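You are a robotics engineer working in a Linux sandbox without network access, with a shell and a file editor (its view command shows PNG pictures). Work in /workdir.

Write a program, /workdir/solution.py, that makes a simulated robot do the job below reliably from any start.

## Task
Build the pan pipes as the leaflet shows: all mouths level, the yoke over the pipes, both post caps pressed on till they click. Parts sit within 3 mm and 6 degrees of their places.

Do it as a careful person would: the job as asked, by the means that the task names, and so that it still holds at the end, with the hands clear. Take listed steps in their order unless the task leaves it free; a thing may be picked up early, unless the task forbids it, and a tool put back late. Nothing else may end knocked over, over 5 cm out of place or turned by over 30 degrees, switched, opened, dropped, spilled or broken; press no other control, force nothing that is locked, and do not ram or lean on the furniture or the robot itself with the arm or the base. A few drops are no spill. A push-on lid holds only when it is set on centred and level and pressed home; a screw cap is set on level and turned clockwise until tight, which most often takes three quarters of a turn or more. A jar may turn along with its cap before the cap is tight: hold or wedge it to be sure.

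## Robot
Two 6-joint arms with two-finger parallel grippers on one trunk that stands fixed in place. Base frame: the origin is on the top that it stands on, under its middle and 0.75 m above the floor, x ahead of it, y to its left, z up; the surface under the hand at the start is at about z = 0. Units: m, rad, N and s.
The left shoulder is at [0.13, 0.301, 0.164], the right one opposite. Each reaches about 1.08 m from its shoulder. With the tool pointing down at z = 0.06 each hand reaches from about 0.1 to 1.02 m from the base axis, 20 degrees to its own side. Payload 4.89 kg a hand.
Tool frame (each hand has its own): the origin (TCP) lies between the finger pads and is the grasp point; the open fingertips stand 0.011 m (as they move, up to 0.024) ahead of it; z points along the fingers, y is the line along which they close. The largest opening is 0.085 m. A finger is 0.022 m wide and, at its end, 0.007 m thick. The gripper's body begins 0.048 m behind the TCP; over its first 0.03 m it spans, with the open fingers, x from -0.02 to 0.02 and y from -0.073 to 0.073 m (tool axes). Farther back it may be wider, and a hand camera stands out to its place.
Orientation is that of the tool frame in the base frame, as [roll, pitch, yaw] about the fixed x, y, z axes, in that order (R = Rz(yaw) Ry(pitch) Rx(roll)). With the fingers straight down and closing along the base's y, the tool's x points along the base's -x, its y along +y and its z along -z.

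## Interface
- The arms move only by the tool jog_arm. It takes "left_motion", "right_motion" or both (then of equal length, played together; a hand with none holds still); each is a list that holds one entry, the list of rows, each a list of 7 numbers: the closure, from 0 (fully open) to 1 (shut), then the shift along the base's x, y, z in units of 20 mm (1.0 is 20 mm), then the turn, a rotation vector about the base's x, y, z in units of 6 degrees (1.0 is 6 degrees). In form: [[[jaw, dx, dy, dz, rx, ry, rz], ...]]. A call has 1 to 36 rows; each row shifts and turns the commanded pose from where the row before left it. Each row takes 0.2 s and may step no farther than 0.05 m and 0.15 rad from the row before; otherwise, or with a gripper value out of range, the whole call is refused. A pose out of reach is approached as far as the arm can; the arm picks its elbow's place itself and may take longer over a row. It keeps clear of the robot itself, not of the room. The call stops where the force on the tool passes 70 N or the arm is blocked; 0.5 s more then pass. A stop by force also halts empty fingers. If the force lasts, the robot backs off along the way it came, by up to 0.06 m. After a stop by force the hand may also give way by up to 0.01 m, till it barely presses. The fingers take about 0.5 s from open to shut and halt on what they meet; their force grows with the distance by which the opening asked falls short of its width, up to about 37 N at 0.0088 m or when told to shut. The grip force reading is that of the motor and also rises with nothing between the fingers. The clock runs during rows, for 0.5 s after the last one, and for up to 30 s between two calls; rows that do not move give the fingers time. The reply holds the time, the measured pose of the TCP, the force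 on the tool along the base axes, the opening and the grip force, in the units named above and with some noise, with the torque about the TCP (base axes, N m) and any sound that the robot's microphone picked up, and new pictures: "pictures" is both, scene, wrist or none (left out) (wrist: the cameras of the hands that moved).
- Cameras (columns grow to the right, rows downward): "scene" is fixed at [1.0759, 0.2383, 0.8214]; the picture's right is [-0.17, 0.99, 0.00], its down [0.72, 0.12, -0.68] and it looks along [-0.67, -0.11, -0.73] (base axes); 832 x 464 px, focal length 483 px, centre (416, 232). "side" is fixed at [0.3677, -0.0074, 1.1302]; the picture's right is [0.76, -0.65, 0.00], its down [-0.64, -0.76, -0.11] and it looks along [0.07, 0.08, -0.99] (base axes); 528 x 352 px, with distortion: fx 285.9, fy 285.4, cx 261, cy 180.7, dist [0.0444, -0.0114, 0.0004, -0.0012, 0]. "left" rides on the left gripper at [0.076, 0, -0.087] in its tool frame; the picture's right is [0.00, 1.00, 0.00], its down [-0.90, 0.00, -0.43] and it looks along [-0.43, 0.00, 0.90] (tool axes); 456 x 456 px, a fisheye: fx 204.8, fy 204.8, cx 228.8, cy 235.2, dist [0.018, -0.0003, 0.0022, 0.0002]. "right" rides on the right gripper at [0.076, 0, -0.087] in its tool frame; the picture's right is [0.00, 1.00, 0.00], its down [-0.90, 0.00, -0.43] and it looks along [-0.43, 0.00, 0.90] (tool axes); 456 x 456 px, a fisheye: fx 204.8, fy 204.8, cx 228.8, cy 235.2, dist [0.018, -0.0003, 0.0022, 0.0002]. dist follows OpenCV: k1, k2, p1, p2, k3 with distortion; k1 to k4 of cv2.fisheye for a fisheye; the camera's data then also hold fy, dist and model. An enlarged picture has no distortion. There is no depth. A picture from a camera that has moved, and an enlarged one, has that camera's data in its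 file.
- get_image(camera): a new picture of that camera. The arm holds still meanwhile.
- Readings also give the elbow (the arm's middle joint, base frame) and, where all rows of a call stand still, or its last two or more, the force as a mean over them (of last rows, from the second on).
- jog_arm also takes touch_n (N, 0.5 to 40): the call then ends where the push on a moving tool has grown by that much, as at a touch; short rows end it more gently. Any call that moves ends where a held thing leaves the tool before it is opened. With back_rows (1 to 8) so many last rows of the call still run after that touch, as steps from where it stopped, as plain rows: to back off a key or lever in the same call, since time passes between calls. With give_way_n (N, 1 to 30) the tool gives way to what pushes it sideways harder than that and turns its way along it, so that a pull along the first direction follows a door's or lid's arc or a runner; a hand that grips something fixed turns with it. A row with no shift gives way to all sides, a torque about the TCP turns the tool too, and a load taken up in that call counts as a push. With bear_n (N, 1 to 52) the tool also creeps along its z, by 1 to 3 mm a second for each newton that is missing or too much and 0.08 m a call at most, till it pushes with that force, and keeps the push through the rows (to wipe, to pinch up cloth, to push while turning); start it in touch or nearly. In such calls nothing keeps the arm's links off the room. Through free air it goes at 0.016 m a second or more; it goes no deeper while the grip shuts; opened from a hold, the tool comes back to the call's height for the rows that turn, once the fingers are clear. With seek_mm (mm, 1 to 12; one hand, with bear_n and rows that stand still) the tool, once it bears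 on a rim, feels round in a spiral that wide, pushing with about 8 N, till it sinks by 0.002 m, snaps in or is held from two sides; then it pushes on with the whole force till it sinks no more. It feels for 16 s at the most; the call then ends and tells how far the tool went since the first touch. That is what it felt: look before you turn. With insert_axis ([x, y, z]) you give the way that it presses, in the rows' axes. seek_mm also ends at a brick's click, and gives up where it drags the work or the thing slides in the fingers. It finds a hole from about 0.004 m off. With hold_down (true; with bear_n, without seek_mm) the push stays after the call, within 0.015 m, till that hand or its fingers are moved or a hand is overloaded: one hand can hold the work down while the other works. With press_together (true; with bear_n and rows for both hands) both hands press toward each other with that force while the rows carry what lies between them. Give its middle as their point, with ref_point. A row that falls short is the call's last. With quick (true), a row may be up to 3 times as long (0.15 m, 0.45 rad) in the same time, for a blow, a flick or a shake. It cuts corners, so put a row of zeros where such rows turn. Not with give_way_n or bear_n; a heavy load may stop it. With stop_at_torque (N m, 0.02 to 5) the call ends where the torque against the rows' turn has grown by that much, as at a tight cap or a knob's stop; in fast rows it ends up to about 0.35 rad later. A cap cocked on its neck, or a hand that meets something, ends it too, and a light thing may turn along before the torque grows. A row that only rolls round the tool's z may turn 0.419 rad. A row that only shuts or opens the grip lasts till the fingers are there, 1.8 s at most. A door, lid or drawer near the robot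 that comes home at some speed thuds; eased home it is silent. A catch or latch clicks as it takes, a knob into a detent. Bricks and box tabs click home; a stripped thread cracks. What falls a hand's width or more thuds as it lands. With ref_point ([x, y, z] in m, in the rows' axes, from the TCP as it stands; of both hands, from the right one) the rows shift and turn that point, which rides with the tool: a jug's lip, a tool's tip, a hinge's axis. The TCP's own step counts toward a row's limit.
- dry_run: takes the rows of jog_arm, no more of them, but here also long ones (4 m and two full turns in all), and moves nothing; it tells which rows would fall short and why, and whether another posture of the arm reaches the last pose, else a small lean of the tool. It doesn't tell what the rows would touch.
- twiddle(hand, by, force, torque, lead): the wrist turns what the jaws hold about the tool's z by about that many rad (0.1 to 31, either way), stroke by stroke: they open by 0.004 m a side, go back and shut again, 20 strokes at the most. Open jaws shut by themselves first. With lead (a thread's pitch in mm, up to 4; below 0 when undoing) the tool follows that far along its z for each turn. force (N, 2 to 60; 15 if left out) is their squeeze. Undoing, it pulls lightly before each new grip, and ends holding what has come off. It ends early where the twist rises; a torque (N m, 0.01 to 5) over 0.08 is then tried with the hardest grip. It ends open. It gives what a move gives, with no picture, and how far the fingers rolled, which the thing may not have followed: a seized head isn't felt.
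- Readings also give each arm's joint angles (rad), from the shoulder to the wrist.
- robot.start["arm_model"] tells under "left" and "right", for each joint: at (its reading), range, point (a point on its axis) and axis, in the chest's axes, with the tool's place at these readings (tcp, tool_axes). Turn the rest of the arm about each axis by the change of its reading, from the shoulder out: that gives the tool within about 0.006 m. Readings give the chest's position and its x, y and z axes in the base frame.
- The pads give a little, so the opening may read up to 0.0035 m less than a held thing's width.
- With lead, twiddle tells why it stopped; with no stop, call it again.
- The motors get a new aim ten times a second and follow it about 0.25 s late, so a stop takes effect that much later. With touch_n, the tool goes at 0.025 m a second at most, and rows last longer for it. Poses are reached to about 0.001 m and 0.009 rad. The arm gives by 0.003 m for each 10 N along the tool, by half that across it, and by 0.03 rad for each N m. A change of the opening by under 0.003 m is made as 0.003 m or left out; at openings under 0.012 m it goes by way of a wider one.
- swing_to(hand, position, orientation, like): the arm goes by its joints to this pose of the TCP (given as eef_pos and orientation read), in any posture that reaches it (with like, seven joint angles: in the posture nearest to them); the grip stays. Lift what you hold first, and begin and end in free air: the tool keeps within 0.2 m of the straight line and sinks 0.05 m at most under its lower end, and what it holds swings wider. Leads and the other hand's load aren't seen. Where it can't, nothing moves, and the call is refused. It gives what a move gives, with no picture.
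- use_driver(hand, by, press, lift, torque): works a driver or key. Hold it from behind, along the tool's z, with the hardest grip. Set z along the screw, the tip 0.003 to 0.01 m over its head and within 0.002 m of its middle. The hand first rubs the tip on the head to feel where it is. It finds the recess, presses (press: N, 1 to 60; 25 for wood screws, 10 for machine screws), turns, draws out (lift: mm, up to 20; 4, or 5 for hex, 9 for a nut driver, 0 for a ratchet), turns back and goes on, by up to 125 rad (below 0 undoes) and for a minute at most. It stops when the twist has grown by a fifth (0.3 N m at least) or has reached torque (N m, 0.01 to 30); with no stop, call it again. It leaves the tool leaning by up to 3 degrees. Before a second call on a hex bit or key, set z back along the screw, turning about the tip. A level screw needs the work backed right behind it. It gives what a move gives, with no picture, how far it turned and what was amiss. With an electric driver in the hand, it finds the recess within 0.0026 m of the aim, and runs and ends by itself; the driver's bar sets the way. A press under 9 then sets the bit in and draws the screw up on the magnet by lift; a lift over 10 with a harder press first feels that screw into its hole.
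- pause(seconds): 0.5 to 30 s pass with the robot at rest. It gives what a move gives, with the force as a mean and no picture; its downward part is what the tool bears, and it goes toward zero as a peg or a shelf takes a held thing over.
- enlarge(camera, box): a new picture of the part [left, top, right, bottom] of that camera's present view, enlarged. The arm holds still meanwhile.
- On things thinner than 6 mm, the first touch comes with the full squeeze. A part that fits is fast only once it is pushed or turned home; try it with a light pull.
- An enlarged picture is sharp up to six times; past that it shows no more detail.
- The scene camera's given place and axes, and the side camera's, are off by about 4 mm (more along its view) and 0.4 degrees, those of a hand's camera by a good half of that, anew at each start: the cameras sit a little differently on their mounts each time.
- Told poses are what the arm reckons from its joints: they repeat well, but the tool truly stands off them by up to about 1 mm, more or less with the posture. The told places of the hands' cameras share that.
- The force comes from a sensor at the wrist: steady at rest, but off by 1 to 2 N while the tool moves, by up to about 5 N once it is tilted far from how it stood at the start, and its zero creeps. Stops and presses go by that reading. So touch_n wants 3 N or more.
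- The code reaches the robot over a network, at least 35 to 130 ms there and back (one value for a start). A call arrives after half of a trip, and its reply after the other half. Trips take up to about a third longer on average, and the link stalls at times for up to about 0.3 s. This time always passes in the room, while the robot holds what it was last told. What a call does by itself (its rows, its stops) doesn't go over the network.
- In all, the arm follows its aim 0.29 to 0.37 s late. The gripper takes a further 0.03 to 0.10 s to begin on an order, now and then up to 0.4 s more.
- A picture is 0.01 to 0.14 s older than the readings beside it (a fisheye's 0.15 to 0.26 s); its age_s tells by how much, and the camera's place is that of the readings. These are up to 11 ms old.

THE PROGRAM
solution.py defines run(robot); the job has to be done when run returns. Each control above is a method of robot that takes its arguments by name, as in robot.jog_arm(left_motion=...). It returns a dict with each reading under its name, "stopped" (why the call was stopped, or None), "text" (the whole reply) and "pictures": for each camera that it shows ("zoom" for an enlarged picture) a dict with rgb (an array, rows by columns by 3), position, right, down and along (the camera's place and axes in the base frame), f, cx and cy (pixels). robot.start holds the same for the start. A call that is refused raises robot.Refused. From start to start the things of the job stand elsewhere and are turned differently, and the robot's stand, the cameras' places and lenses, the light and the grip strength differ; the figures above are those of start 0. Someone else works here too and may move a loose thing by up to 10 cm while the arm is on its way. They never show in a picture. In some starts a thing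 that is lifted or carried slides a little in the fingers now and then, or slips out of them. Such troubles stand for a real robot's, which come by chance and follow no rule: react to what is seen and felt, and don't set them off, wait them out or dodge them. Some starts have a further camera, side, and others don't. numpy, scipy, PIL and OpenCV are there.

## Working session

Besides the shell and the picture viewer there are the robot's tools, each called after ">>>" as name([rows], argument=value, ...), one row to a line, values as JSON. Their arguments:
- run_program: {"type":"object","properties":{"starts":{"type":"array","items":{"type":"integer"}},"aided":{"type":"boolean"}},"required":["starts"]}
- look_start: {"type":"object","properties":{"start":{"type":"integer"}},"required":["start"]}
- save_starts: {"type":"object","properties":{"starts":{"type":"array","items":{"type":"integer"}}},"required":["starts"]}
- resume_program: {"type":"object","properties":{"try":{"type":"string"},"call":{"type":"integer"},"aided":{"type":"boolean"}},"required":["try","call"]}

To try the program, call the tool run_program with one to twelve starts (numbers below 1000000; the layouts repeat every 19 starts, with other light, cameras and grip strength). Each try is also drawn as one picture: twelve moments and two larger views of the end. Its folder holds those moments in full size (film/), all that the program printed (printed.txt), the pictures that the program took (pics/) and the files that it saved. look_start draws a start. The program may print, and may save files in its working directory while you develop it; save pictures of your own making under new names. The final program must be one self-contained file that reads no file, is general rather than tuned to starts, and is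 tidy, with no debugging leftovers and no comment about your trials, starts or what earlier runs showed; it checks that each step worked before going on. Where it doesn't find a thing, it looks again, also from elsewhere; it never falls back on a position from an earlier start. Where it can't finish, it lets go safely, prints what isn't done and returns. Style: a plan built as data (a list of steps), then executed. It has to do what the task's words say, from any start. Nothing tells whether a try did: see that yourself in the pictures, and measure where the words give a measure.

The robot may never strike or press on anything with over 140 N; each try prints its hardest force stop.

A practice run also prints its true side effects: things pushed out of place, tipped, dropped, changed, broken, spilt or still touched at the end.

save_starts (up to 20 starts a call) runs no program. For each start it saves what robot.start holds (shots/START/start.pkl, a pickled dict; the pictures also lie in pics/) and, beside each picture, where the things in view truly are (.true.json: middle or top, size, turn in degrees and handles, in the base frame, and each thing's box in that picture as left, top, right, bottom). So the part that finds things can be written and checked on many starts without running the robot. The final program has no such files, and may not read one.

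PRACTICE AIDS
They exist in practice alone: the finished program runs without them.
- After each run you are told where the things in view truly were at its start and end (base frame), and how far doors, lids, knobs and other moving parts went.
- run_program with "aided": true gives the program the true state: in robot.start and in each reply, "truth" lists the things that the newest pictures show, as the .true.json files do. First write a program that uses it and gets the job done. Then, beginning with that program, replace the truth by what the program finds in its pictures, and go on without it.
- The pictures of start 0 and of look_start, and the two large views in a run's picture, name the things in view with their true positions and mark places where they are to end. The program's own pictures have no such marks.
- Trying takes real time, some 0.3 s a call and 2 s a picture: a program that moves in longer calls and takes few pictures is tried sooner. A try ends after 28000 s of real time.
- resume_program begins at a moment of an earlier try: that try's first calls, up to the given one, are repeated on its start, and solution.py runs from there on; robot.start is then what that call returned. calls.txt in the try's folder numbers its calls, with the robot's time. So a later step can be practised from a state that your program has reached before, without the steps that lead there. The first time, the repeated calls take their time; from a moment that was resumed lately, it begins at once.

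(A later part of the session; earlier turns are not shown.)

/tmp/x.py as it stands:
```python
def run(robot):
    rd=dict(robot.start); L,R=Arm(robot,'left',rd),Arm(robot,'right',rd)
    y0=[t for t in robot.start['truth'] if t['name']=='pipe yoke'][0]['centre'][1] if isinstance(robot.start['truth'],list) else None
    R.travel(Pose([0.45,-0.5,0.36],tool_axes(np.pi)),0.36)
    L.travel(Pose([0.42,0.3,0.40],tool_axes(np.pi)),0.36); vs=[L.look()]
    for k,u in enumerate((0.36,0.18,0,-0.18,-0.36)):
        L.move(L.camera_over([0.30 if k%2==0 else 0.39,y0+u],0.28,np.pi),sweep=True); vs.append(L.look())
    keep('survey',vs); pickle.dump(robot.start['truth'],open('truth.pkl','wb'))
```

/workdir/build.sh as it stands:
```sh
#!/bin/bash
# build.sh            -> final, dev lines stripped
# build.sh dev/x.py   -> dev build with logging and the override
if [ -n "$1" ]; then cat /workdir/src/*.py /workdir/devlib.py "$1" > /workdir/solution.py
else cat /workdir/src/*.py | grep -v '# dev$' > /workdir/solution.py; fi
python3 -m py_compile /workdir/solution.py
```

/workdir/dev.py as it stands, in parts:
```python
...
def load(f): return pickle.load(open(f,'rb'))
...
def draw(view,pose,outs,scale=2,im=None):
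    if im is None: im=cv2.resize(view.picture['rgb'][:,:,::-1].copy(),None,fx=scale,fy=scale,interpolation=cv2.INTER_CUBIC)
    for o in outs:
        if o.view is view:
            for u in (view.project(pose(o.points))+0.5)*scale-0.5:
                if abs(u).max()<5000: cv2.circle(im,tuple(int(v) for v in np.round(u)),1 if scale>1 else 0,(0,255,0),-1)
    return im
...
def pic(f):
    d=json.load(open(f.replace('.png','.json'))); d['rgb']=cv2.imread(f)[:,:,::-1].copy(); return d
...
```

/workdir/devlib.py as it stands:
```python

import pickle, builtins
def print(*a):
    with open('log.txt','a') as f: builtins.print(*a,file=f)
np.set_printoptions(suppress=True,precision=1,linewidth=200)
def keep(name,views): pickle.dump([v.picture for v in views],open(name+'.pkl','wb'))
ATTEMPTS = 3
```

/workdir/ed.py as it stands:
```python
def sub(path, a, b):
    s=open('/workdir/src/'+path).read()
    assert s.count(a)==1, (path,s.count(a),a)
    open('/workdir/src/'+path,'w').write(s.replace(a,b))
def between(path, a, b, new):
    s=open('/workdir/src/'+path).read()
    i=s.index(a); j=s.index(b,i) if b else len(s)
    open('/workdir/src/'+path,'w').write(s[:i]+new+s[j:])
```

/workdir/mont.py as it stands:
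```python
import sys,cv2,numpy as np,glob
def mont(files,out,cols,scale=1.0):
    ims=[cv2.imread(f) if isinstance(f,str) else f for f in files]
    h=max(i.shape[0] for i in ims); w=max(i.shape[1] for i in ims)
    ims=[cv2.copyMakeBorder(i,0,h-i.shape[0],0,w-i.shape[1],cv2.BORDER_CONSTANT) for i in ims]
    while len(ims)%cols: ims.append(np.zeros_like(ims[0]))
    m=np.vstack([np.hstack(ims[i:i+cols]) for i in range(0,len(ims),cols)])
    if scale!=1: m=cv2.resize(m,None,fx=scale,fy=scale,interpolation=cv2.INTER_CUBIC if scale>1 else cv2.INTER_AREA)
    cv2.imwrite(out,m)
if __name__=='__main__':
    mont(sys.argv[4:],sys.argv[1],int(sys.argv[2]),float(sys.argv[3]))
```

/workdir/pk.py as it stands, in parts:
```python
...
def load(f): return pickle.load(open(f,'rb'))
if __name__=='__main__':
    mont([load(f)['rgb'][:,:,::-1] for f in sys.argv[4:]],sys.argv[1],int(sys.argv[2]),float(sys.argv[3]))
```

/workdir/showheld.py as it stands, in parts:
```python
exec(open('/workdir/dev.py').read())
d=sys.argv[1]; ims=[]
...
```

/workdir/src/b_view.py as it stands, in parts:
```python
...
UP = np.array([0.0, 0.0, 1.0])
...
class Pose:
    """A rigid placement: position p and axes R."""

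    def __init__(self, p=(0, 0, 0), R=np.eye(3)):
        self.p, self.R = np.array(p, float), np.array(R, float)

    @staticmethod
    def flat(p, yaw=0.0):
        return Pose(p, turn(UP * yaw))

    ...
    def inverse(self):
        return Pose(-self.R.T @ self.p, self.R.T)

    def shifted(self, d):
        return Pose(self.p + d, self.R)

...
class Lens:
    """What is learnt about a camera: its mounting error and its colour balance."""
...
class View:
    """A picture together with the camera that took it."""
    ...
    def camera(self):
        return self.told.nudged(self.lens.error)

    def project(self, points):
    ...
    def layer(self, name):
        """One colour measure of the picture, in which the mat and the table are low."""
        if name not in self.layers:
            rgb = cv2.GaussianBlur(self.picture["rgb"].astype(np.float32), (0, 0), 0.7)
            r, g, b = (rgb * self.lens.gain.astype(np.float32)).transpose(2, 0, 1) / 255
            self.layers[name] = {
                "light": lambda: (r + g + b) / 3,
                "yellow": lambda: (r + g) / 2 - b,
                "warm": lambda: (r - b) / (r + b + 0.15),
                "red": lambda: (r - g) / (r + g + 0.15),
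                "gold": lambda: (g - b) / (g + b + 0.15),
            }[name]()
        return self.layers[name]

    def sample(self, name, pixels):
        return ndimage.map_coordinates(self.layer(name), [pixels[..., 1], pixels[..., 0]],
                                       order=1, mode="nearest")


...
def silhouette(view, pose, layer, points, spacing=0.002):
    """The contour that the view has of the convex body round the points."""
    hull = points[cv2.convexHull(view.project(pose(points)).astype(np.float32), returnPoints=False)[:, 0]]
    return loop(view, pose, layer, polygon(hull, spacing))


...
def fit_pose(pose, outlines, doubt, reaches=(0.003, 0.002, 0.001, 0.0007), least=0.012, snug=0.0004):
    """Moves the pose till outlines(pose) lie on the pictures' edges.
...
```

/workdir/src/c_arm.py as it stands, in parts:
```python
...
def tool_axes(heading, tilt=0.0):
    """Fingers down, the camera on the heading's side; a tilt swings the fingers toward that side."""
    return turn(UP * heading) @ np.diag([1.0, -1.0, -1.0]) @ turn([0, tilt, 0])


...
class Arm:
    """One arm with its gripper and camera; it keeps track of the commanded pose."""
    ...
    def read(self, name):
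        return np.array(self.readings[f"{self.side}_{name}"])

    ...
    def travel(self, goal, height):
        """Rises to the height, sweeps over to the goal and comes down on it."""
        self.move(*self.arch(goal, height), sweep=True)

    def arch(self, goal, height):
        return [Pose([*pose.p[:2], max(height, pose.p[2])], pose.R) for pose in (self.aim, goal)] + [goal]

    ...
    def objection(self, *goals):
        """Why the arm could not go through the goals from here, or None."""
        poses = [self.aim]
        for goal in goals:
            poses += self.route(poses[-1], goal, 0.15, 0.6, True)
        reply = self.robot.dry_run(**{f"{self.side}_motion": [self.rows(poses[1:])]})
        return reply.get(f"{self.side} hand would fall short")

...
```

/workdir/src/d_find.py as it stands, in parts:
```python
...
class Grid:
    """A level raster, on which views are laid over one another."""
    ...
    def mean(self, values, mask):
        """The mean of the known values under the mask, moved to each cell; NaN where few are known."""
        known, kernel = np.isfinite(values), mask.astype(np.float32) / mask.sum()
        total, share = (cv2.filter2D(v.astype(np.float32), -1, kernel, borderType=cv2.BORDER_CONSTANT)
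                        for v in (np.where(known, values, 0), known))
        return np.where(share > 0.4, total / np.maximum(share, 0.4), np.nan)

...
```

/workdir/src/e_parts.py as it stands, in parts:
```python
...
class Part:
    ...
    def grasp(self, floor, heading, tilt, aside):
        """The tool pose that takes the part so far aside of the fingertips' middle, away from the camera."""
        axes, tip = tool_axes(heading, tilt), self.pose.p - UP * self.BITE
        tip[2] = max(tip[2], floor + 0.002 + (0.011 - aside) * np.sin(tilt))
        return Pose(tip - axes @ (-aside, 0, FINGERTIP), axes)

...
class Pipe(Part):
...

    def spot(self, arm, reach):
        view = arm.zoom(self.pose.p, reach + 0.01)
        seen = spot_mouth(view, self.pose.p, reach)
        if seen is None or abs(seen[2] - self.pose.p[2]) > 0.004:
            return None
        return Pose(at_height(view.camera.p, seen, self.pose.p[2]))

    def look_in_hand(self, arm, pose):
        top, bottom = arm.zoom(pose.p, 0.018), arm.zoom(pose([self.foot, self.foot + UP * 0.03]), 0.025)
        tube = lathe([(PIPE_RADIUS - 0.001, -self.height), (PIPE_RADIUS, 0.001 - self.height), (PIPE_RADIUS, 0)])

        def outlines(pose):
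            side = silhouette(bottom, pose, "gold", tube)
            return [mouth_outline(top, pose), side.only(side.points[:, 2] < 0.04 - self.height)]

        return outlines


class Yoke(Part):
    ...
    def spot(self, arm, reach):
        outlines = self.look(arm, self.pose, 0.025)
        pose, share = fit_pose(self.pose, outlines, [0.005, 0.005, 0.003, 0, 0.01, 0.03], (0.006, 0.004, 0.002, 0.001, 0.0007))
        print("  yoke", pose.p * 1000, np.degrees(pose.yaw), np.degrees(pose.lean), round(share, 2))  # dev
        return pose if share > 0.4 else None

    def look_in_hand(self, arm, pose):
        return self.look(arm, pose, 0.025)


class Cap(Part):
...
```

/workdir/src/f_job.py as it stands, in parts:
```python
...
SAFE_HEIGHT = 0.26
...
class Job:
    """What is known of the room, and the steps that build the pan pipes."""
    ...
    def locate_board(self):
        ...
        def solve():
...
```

```bash
cd /workdir && cat > capset.py <<'EOF'
exec(open('/workdir/dev.py').read())
import re
def truth(layout):
    T={}
    for f in glob.glob(f'/workdir/shots/{layout}/pics/*.true.json'):
        for t in json.load(open(f))['things']: T[(t['name'],tuple(np.round(t['centre'],2)))]=t
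    return list(T.values())
def lens_of(d):
    hs=sorted(glob.glob(d+'/held*.pkl'))
    if not hs: return None
    _,_,_,err,gain,_=load(hs[0]); L=Lens(); L.error=err; L.gain=gain; L.calibrated=True; return L
def capzooms():
    out=[]
    for d in sorted(glob.glob('/workdir/runs/0*')):
        if int(d.split('/')[-1][:3])<14: continue
        L=lens_of(d)
        if L is None: continue
        s=int(d.split('start')[-1]); caps=[np.array(t['centre'])+UP*0.0075 for t in truth(s%19) if 'cap' in t['name']]
        for f in sorted(glob.glob(d+'/pics/*_zoom.json')):
            j=json.load(open(f))
            if j['position'][2]>0.2: continue
            v=View(pic(f.replace('.json','.png')),L)
            for c in caps:
                if np.linalg.norm(v.project(c)-v.size/2)<60: out.append((f,v,c))
    return out
if __name__=='__main__':
    Z=capzooms(); print(len(Z))
    class A:
        def __init__(s,v): s.v=v
        def zoom(s,*a,**k): return s.v
    _p=print
    ims=[]
    for f,v,c in Z:
        cap=Cap(1); cap.pose=Pose(c+(0.002,-0.002,0))
        import io,contextlib
        b=io.StringIO()
        with contextlib.redirect_stdout(b): r=cap.spot(A(v),0.005 if v.picture['f']>1200 else 0.02)
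        _p(f[14:].replace('/pics',''),None if r is None else (r.p-c)*1000,b.getvalue().split()[-1:] )
        p=r or Pose(c); im=draw(v,p,[silhouette(v,p,'gold',Cap.SHAPE)],1); u=v.project(c).astype(int); h=int(0.02*v.focal[0]/np.linalg.norm(v.camera.p-c))
        im=cv2.copyMakeBorder(im,h,h,h,h,cv2.BORDER_CONSTANT); ims.append(cv2.resize(im[u[1]:u[1]+2*h,u[0]:u[0]+2*h],(200,200),interpolation=cv2.INTER_AREA))
    mont(ims,'/workdir/v/a.png',9)
EOF
python3 capset.py
```

```text
45
014_start12/286_zoom.json [-0.45 -0.66  0.  ] ['0.88']
015_start0/272_zoom.json [-0.02  0.06  0.  ] ['0.98']
015_start0/275_zoom.json [ 0.1  -0.44  0.  ] ['1.0']
015_start12/282_zoom.json [-0.45 -0.52  0.  ] ['0.88']
016_start0/273_zoom.json [-0.03  0.06  0.  ] ['1.0']
016_start0/276_zoom.json [ 0.05 -0.13  0.  ] ['0.98']
016_start0/304_zoom.json [0.25 0.14 0.  ] ['0.98']
016_start0/307_zoom.json [0.33 0.24 0.  ] ['1.0']
017_start21/285_zoom.json [0.17 0.03 0.  ] ['0.98']
017_start21/288_zoom.json [-0.06  0.09  0.  ] ['1.0']
017_start21/312_zoom.json [0.19 0.28 0.  ] ['0.97']
017_start21/315_zoom.json [0.42 0.14 0.  ] ['0.98']
017_start22/289_zoom.json [-0.13 -0.68  0.  ] ['0.97']
017_start22/293_zoom.json [-0.01 -0.78  0.  ] ['1.0']
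017_start22/316_zoom.json [-1.05 -0.73  0.  ] ['0.95']
017_start22/320_zoom.json [-1.16 -0.82  0.  ] ['0.98']
017_start23/283_zoom.json [ 0.51 -0.51  0.  ] ['1.0']
017_start23/286_zoom.json [ 0.49 -0.24  0.  ] ['1.0']
017_start23/311_zoom.json [ 0.17 -0.08  0.  ] ['1.0']
017_start23/314_zoom.json [0.14 0.09 0.  ] ['1.0']
017_start23/327_zoom.json [-3.06 -7.    0.  ] ['1.0']
022_start29/284_zoom.json [-0.    0.21  0.  ] ['0.9']
022_start29/287_zoom.json [-0.12 -0.04  0.  ] ['1.0']
022_start29/326_zoom.json [ 3.09 -0.02  0.  ] ['0.79']
022_start29/329_zoom.json [2.46 0.27 0.  ] ['0.94']
022_start31/337_zoom.json [0.13 0.32 0.  ] ['0.89']
022_start31/341_zoom.json [-1.54 -1.6   0.  ] ['0.56']
022_start31/390_zoom.json None ['0.19']
022_start31/393_zoom.json [-0.34 -0.15  0.  ] ['1.0']
022_start32/289_zoom.json [-0.06 -0.13  0.  ] ['0.91']
022_start32/292_zoom.json [-0.1  -0.11  0.  ] ['0.97']
022_start32/330_zoom.json [ 0.01 -0.07  0.  ] ['0.77']
022_start32/333_zoom.json [ 0.54 -0.11  0.  ] ['0.95']
022_start33/278_zoom.json [1.14 0.34 0.  ] ['0.98']
022_start33/282_zoom.json [1.06 0.58 0.  ] ['1.0']
022_start33/303_zoom.json [-0.33  0.21  0.  ] ['0.97']
022_start33/306_zoom.json [-0.3   0.32  0.  ] ['1.0']
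022_start37/319_zoom.json [ 0.25 -0.32  0.  ] ['0.95']
022_start37/322_zoom.json [-0.13 -0.02  0.  ] ['0.98']
022_start37/360_zoom.json [ 0.06 -0.12  0.  ] ['0.92']
022_start37/363_zoom.json [-0.16  0.5   0.  ] ['0.88']
022_start39/342_zoom.json [ 0.17 -0.13  0.  ] ['0.85']
022_start39/346_zoom.json [-0.26 -0.06  0.  ] ['1.0']
022_start39/388_zoom.json [-0.2  -0.48  0.  ] ['0.97']
022_start39/391_zoom.json [-0.41 -0.74  0.  ] ['1.0']
```

View /workdir/v/a.png

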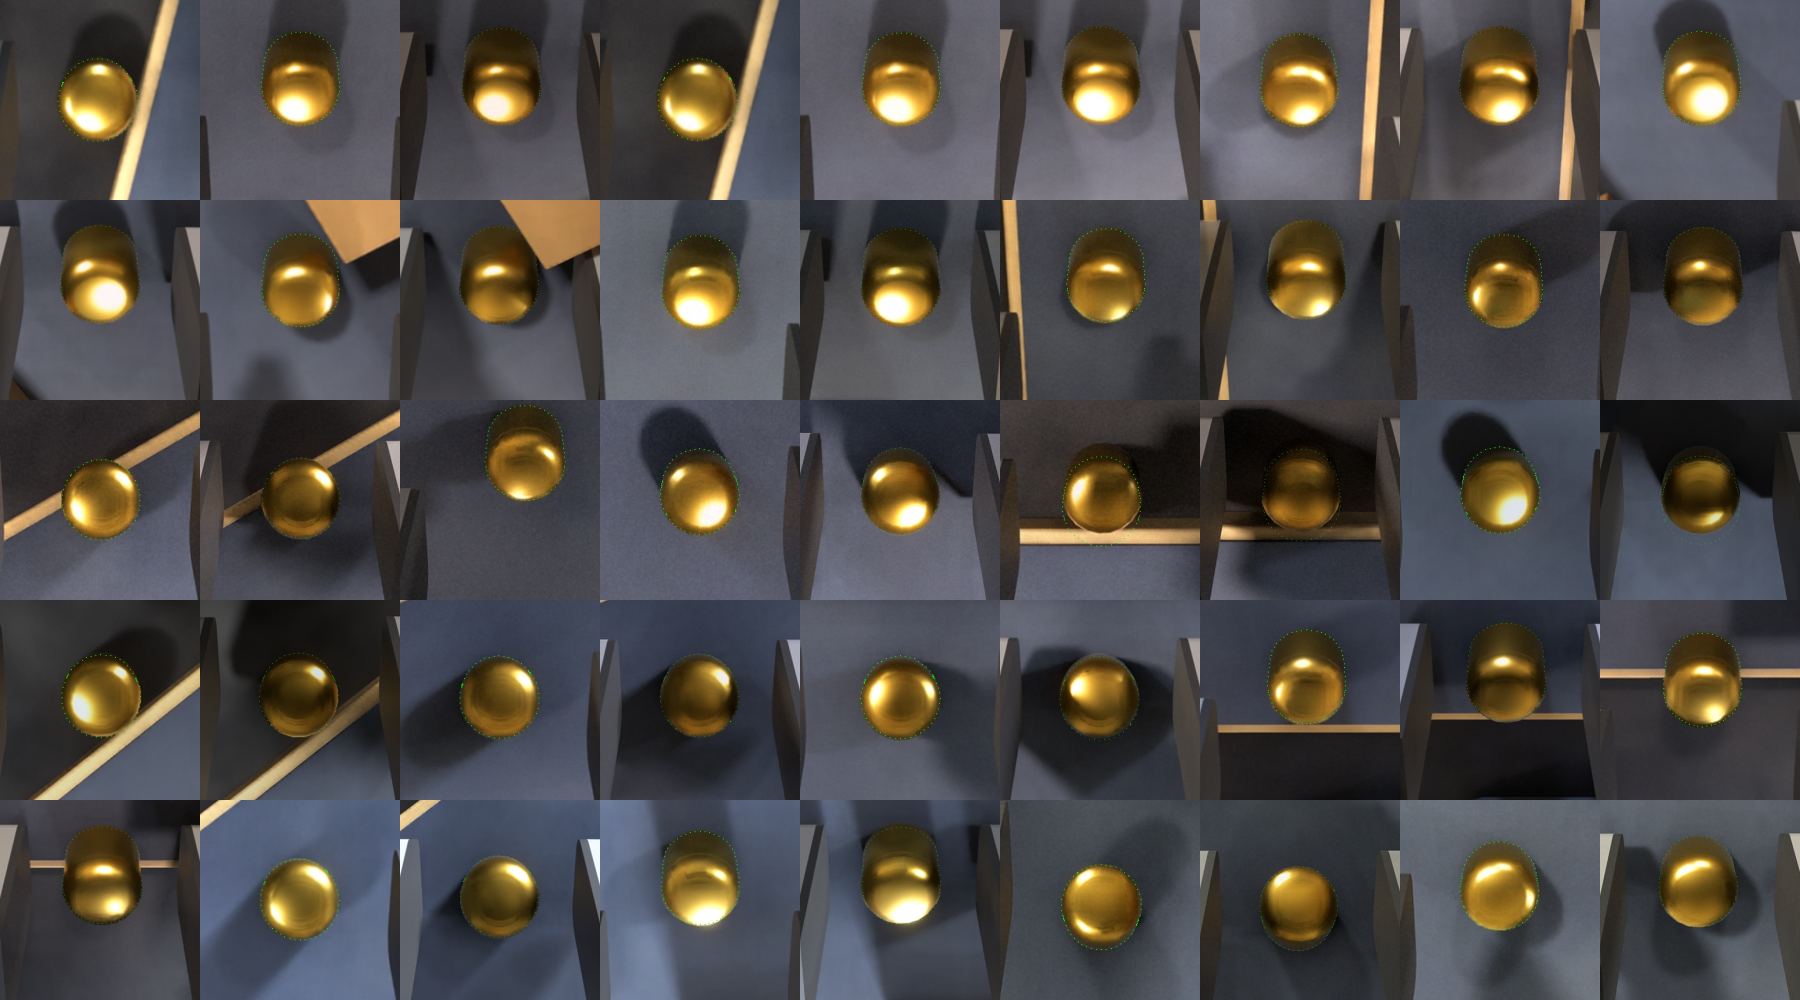

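```bash
cd /workdir && cat ed.py && python3 - <<'EOF'
from ed import *
sub('b_view.py','''                "yellow": lambda: (r + g) / 2 - b,
''','')
sub('b_view.py','''                "gold": lambda: (g - b) / (g + b + 0.15),
''','''                "gold": lambda: (g - b) / (g + b + 0.15),
                "brass": lambda: np.clip(np.maximum((g - b) / (g + b + 0.05), rgb[..., 0] / 100 - 2.15), 0, 0.3),
''')
between('e_parts.py','''    def spot(self, arm, reach):
        view, middle = arm.zoom(self.pose.p, reach + 0.02)''','''    def look_in_hand(self, arm, pose):
        view = arm.zoom(pose([(0, 0, 0), self.foot]), 0.018)''','''    def spot(self, arm, reach):
        view = arm.zoom(self.pose([(0, 0, 0), self.foot]), reach + 0.014)
        shifts = Grid(Pose(), (reach, reach), 0.0005).points.reshape(-1, 1, 3)
        edge = silhouette(view, self.pose, "brass", self.SHAPE)
        pixels = view.project(self.pose(edge.points) + shifts)
        step = edge.normals * 0.0006 * view.focal / np.linalg.norm(self.pose.p - view.camera.p)
        falls = np.clip(view.sample("brass", pixels - step) - view.sample("brass", pixels + step), 0, 0.1)
        pose, share = fit_pose(self.pose.shifted(shifts[falls.sum(1).argmax(), 0]),
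                               lambda pose: [silhouette(view, pose, "brass", self.SHAPE)],
                               [0.001, 0.001, 0, 0, 0, 0], (0.001, 0.0007), snug=0.0006)
        print("  cap", pose.p * 1000, round(falls.mean(1).max() * 10, 2), round(share, 2))  # dev
        return pose if share > 0.5 and falls.mean(1).max() > 0.04 else None

''')
EOF
sed -i 's/split()\[-1:\]/split()[-2:]/' capset.py; python3 capset.py; cat dev/t4.py | head -50; head -60 runs/021_start12/log.txt | cut -c1-220
```

```text
def sub(path, a, b):
    s=open('/workdir/src/'+path).read()
    assert s.count(a)==1, (path,s.count(a),a)
    open('/workdir/src/'+path,'w').write(s.replace(a,b))
def between(path, a, b, new):
    s=open('/workdir/src/'+path).read()
    i=s.index(a); j=s.index(b,i) if b else len(s)
    open('/workdir/src/'+path,'w').write(s[:i]+new+s[j:])
45
014_start12/286_zoom.json [-0.58 -0.7   0.  ] ['1.0', '1.0']
015_start0/272_zoom.json [-0.04 -0.02  0.  ] ['1.0', '0.98']
015_start0/275_zoom.json [ 0.1  -0.48  0.  ] ['1.0', '1.0']
015_start12/282_zoom.json [-0.6  -0.57  0.  ] ['1.0', '1.0']
016_start0/273_zoom.json [-0.04  0.    0.  ] ['1.0', '1.0']
016_start0/276_zoom.json [ 0.06 -0.17  0.  ] ['1.0', '0.97']
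016_start0/304_zoom.json [0.24 0.19 0.  ] ['1.0', '0.98']
016_start0/307_zoom.json [0.31 0.29 0.  ] ['1.0', '0.98']
017_start21/285_zoom.json [ 0.12 -0.    0.  ] ['1.0', '0.95']
017_start21/288_zoom.json [-0.07  0.06  0.  ] ['1.0', '1.0']
017_start21/312_zoom.json [0.18 0.36 0.  ] ['1.0', '0.97']
017_start21/315_zoom.json [0.44 0.17 0.  ] ['0.95', '0.97']
017_start22/289_zoom.json [-0.12 -0.78  0.  ] ['1.0', '0.97']
017_start22/293_zoom.json [-0.04 -0.82  0.  ] ['1.0', '1.0']
017_start22/316_zoom.json [-1.01 -0.58  0.  ] ['1.0', '0.98']
017_start22/320_zoom.json [-1.12 -1.    0.  ] ['1.0', '1.0']
017_start23/283_zoom.json [ 0.5 -0.6  0. ] ['1.0', '0.97']
017_start23/286_zoom.json [ 0.52 -0.27  0.  ] ['1.0', '1.0']
017_start23/311_zoom.json [ 0.01 -0.1   0.  ] ['0.99', '1.0']
017_start23/314_zoom.json [0.12 0.07 0.  ] ['0.99', '1.0']
017_start23/327_zoom.json [-3.09 -6.9   0.  ] ['1.0', '1.0']
022_start29/284_zoom.json [-0.07  0.06  0.  ] ['1.0', '0.94']
022_start29/287_zoom.json [-0.13 -0.15  0.  ] ['1.0', '0.94']
022_start29/326_zoom.json [0.23 0.18 0.  ] ['0.94', '0.97']
022_start29/329_zoom.json [1.76 0.2  0.  ] ['0.79', '0.89']
022_start31/337_zoom.json [0.12 0.21 0.  ] ['1.0', '0.9']
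022_start31/341_zoom.json [0.01 0.04 0.  ] ['1.0', '0.92']
022_start31/390_zoom.json [-0.06  0.04  0.  ] ['0.97', '1.0']
022_start31/393_zoom.json [-0.24 -0.17  0.  ] ['0.97', '1.0']
022_start32/289_zoom.json [-0.1  -0.12  0.  ] ['1.0', '0.84']
022_start32/292_zoom.json [-0.1  -0.17  0.  ] ['1.0', '0.85']
022_start32/330_zoom.json [ 0.09 -0.09  0.  ] ['1.0', '0.81']
022_start32/333_zoom.json [-0.03 -0.23  0.  ] ['1.0', '0.87']
022_start33/278_zoom.json [1.12 0.26 0.  ] ['0.99', '1.0']
022_start33/282_zoom.json [1.05 0.51 0.  ] ['0.99', '1.0']
022_start33/303_zoom.json [-0.33  0.26  0.  ] ['1.0', '0.98']
022_start33/306_zoom.json [-0.28  0.32  0.  ] ['1.0', '1.0']
022_start37/319_zoom.json [ 0.18 -0.34  0.  ] ['1.0', '0.98']
022_start37/322_zoom.json [-0.01  0.02  0.  ] ['1.0', '0.95']
022_start37/360_zoom.json [ 0.07 -0.09  0.  ] ['1.0', '0.98']
022_start37/363_zoom.json [-0.15 -0.11  0.  ] ['1.0', '0.97']
022_start39/342_zoom.json [ 0.12 -0.01  0.  ] ['1.0', '0.95']
022_start39/346_zoom.json [-0.26  0.04  0.  ] ['1.0', '0.98']
022_start39/388_zoom.json [-0.17 -0.42  0.  ] ['1.0', '0.98']
022_start39/391_zoom.json [-0.35 -0.72  0.  ] ['1.0', '1.0']
def run(robot):
    job=Job(robot); L,R=job.arms
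    R.travel(Pose(R.base+(0.36,0.3*R.base[1],0.33),tool_axes(np.pi)),.33)
    L.travel(Pose((.45,.2,.33),tool_axes(np.pi)),.33)
    V=[]
    for arm,p,h,t in ((L,(.45,.3,.42),90,105),(L,(.45,.2,.33),180,0),(L,(.33,.15,.42),170,100),(L,(.45,.2,.33),180,0),(L,(.45,.0,.42),270,105)):
        g=Pose(p,tool_axes(np.radians(h),np.radians(t)))
        why=arm.objection(g); print(p,h,t,why)
        if why: continue
        arm.move(g)
        if t: V.append(arm.look())
    keep('room',V)
park 90 0.3 [0.1 0.7 0.4]
park 120 0.5 [-0.2  0.9  0.4]
right 1 (0.283, 0.379) h180 t0 c0.14 n1
right 12 (0.147, 0.316) NONE n7 : the arm would meet the robot's body; s
right 13 (0.184, 0.433) NONE n15 : the arm would meet the other arm; shor
right 14 (0.22, -0.221) h180 t0 c0.02 n1
right 30 (0.25, 0.42) NONE n15 : joint 3 at its end (1 is at the should
right 30 (0.17, 0.38) NONE n15 : the arm would meet the other arm; shor
right 30 (0.3, 0.25) h345 t38 c1.31 n1
park 140 0.5 [-0.3  0.7  0.4]
right 1 (0.283, 0.379) h180 t0 c0.14 n1
right 12 (0.147, 0.316) NONE n7 : the arm would meet the robot's body; s
right 13 (0.184, 0.433) NONE n15 : the arm would meet the robot's body; s
right 14 (0.22, -0.221) h180 t0 c0.02 n1
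right 30 (0.25, 0.42) h255 t0 c0.24 n9
right 30 (0.17, 0.38) NONE n15 : the arm would meet the other arm; shor
right 30 (0.3, 0.25) h345 t38 c1.31 n1
0.001 0 row 9, 10, 11, 12, 13 (row 9: joint 6 at its end (1 is at the shoulder); short by 0.083 m and 0.227 rad; no clear posture reaches the last pose from here)
0.001 15 row 9, 10, 11, 12, 13 (row 9: joint 6 at its end (1 is at the shoulder); short by 0.083 m and 0.209 rad; no clear posture reaches the last pose from here)
0.001 -15 row 9, 10, 11, 12, 13 (row 9: joint 6 at its end (1 is at the shoulder); short by 0.083 m and 0.227 rad; no clear posture reaches the last pose from here)
3.141592653589793 0 row 12, 13 (row 12: the arm would meet the other arm; short by 0.024 m and 0.0 rad; no clear posture reaches the last pose from here)
3.141592653589793 15 row 13 (row 13: the arm would meet the robot's body; short by 0.059 m and 0.0 rad; no clear posture reaches the last pose from here)
3.141592653589793 -15 row 12, 13 (row 12: the arm would meet the other arm; short by 0.045 m and 0.0 rad; no clear posture reaches the last pose from here)
6.282185307179586 0 row 12, 13 (row 12: the arm would meet the other arm; short by 0.024 m and 0.0 rad; no clear posture reaches the last pose from here)
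6.282185307179586 15 row 12, 13 (row 12: the arm would meet the other arm; short by 0.045 m and 0.0 rad; no clear posture reaches the last pose from here)
6.282185307179586 -15 row 13 (row 13: the arm would meet the robot's body; short by 0.059 m and 0.0 rad; no clear posture reaches the last pose from here)
```

```bash
cd /workdir && cat > dev/t5.py <<'EOF'
def run(robot):
    job=Job(robot); job.locate_board(); arm=job.arm
    arm.travel(Pose((.36,.31,.3),tool_axes(np.pi)),.3)
    cap=Cap(1)
    for p in ((.147,.316,.015),(.135,.331,.015),(.147,.29,.015),(.135,.29,.015)):
        cap.pose=Pose(p); print(p)
        for t in (-60,-52,-45,-38,-30,-22,15,22,30,38,45,52,60):
            s=''
            for h in range(15,360,15):
                tool=cap.grasp(0,np.radians(h),np.radians(t),0.007*np.sign(t))
                tool=tool.shifted(UP*0.003*(t<0))
                if arm.solve(tool) is None: s+='.'; continue
                why=arm.objection(*arm.arch(tool,SAFE_HEIGHT))
                s+='#' if not why else 'b' if 'body' in why else 's' if 'itself' in why else 'j' if 'joint' in why else '?'
                if why and s[-1]=='?': last=why
            print('%4d'%t,s)
    print(locals().get('last'))
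EOF
./build.sh dev/t5.py
```

```text
(no output)
```

>>> run_program(starts=[12])

```text
start 12: the program ran to its end; ended at 39 s after 348 calls; force stops 0; side effects: none; picture: runs/023_start12/film.png
truly, at the start (base frame, m): do pipe middle [0.405, 0.52, 0.096], turned -90.0 degrees; re pipe middle [0.305, 0.1, 0.087], turned -90.0 degrees; mi pipe middle [0.305, 0.59, 0.079], turned -90.0 degrees; fa pipe middle [0.405, 0.03, 0.075], turned -90.0 degrees; sol pipe middle [0.305, 0.52, 0.069], turned -90.0 degrees; la pipe middle [0.305, -0.04, 0.063], turned -90.0 degrees; si pipe middle [0.305, 0.66, 0.057], turned -90.0 degrees; high do pipe middle [0.405, 0.1, 0.055], turned -90.0 degrees; high re pipe middle [0.405, 0.59, 0.051], turned -90.0 degrees; pipe yoke middle [0.215, 0.31, 0.025], turned -90.0 degrees; post cap middle [0.147, 0.316, 0.008], turned -9.0 degrees; post cap middle [0.379, 0.149, 0.017], turned -76.0 degrees; electric pencil sharpener start key middle [0.555, 0.462, 0.112], slid to -0.0 (shut 0.0, open 0.003); label printer battery cover middle [0.351, -0.155, 0.032], turned to 0.0 degrees (shut 0.0, open 115.0); label printer letter q key middle [0.285, -0.132, 0.026], slid to -0.0 (shut 0.0, open 0.003); electric pencil sharpener middle [0.59, 0.45, 0.055], turned -90.0 degrees
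truly, at the end (base frame, m): do pipe middle [0.405, 0.52, 0.096], turned -90.0 degrees; re pipe middle [0.305, 0.1, 0.087], turned -90.0 degrees; mi pipe middle [0.305, 0.59, 0.079], turned -90.0 degrees; fa pipe middle [0.405, 0.03, 0.075], turned -90.0 degrees; sol pipe middle [0.305, 0.52, 0.069], turned -90.0 degrees; la pipe middle [0.305, -0.04, 0.063], turned -90.0 degrees; si pipe middle [0.305, 0.66, 0.057], turned -90.0 degrees; high do pipe middle [0.405, 0.1, 0.055], turned -90.0 degrees; high re pipe middle [0.405, 0.59, 0.051], turned -90.0 degrees; pipe yoke middle [0.215, 0.31, 0.025], turned -90.0 degrees; post cap middle [0.147, 0.316, 0.008], turned -9.0 degrees; post cap middle [0.379, 0.149, 0.017], turned -76.0 degrees; pan pipe frame middle [0.36, 0.31, 0.09], turned -90.0 degrees; pan pipe work board middle [0.325, 0.31, 0.016], turned -90.0 degrees; electric pencil sharpener start key middle [0.555, 0.462, 0.112], slid to -0.0 (shut 0.0, open 0.003); rubber stamp middle [0.23, -0.85, 0.034], turned -90.0 degrees
truly, parts that move: electric pencil sharpener start key slides from 0 (shut) to 3 (open) mm: -0 at the start, -0 to -0 on the way, -0 at the end; label printer battery cover turns from 0 (shut) to 115 (open) degrees: 0 at the start, 0 to 0 on the way, 0 at the end; label printer letter q key slides from 0 (shut) to 3 (open) mm: -0 at the start, -0 to -0 on the way, -0 at the end
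```

```bash
cd /workdir && echo "     hd 15..345 step 15 (90 is col 6, 180 col 12, 270 col 18)"; cut -c1-200 runs/023_start12/log.txt
```

```text
     hd 15..345 step 15 (90 is col 6, 180 col 12, 270 col 18)
(0.147, 0.316, 0.015)
 -60 ..............bb####...
 -52 ...............bb####..
 -45 ...............bb#####.
 -38 ................b####b.
 -30 ..................##bbb
 -22 .......................
  15 .......................
  22 .......................
  30 ......##bbbb...........
  38 ....b####bbbb..........
  45 ...bb#####bbbb.........
  52 ...bb#####bbbbb........
  60 ..bb#######bbbb........
(0.135, 0.331, 0.015)
 -60 ..............bbbb###..
 -52 ...............bbb###b.
 -45 ................bb##bb.
 -38 .................b#bbbb
 -30 ...................bbbb
 -22 .......................
  15 .......................
  22 .......................
  30 .......bbbb............
  38 .....b#bbbbbb..........
  45 ....bb##bbbbbb.........
  52 ...bbb###bbbbb.........
  60 ..bbbb###bbbbbb........
(0.147, 0.29, 0.015)
 -60 ..............######...
 -52 ..............######...
 -45 ...............######..
 -38 ...............######..
 -30 ................######.
 -22 ..................####.
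  15 .......................
  22 ......###bb............
  30 ....######bbb..........
  38 ...########bbb.........
  45 ...#########bb.........
  52 ..##########bb.........
  60 ..##########bbb........
(0.135, 0.29, 0.015)
 -60 .............b######...
 -52 ..............######...
 -45 ...............######..
 -38 ...............######..
 -30 ................######.
 -22 ..................b#bb.
  15 .......................
  22 .......#bb.............
  30 ....#####bbb...........
  38 ...#######bbb..........
  45 ...########bbb.........
  52 ..#########bbb.........
  60 .b#########bbbb........
None
```

```bash
cd /workdir && cat > /tmp/x.py <<'EOF'
exec(open('/workdir/capset.py').read().split("if __name__")[0])
ims=[]
def show(v,gape):
    tool=v.told*Arm.MOUNT.inverse()
    im=cv2.resize(v.picture['rgb'][:,:,::-1],None,fx=2,fy=2,interpolation=cv2.INTER_CUBIC); im=np.clip(im*1.8,0,255).astype(np.uint8)
    for s in (-1,1):
        P=np.array([(11,s*gape/2,-14),(11,s*gape/2,24),(-11,s*gape/2,24),(-11,s*gape/2,-14)])/1000
        u=(v.project(tool(P))+.5)*2-.5
        cv2.polylines(im,[u.round().astype(np.int32)],True,(0,255,0),1)
    print(tool.p*1000, tool((-.011,0,.024))*1000)
    return im
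d='/workdir/runs/022_start31'; L=lens_of(d)
ims.append(show(View(pic(d+'/pics/393_zoom.png'),L),32))
pics=load(d+'/held23.pkl')[0]
ims.append(show(View(list(pics.values())[0],L),15.6))
mont(ims,'/workdir/v/a.png',2)
EOF
python3 /tmp/x.py
```

```text
[149.9  314.11  35.65] [147.95 315.64   9.36]
[359.38 416.55 220.95] [359.52 405.53 196.95]
```

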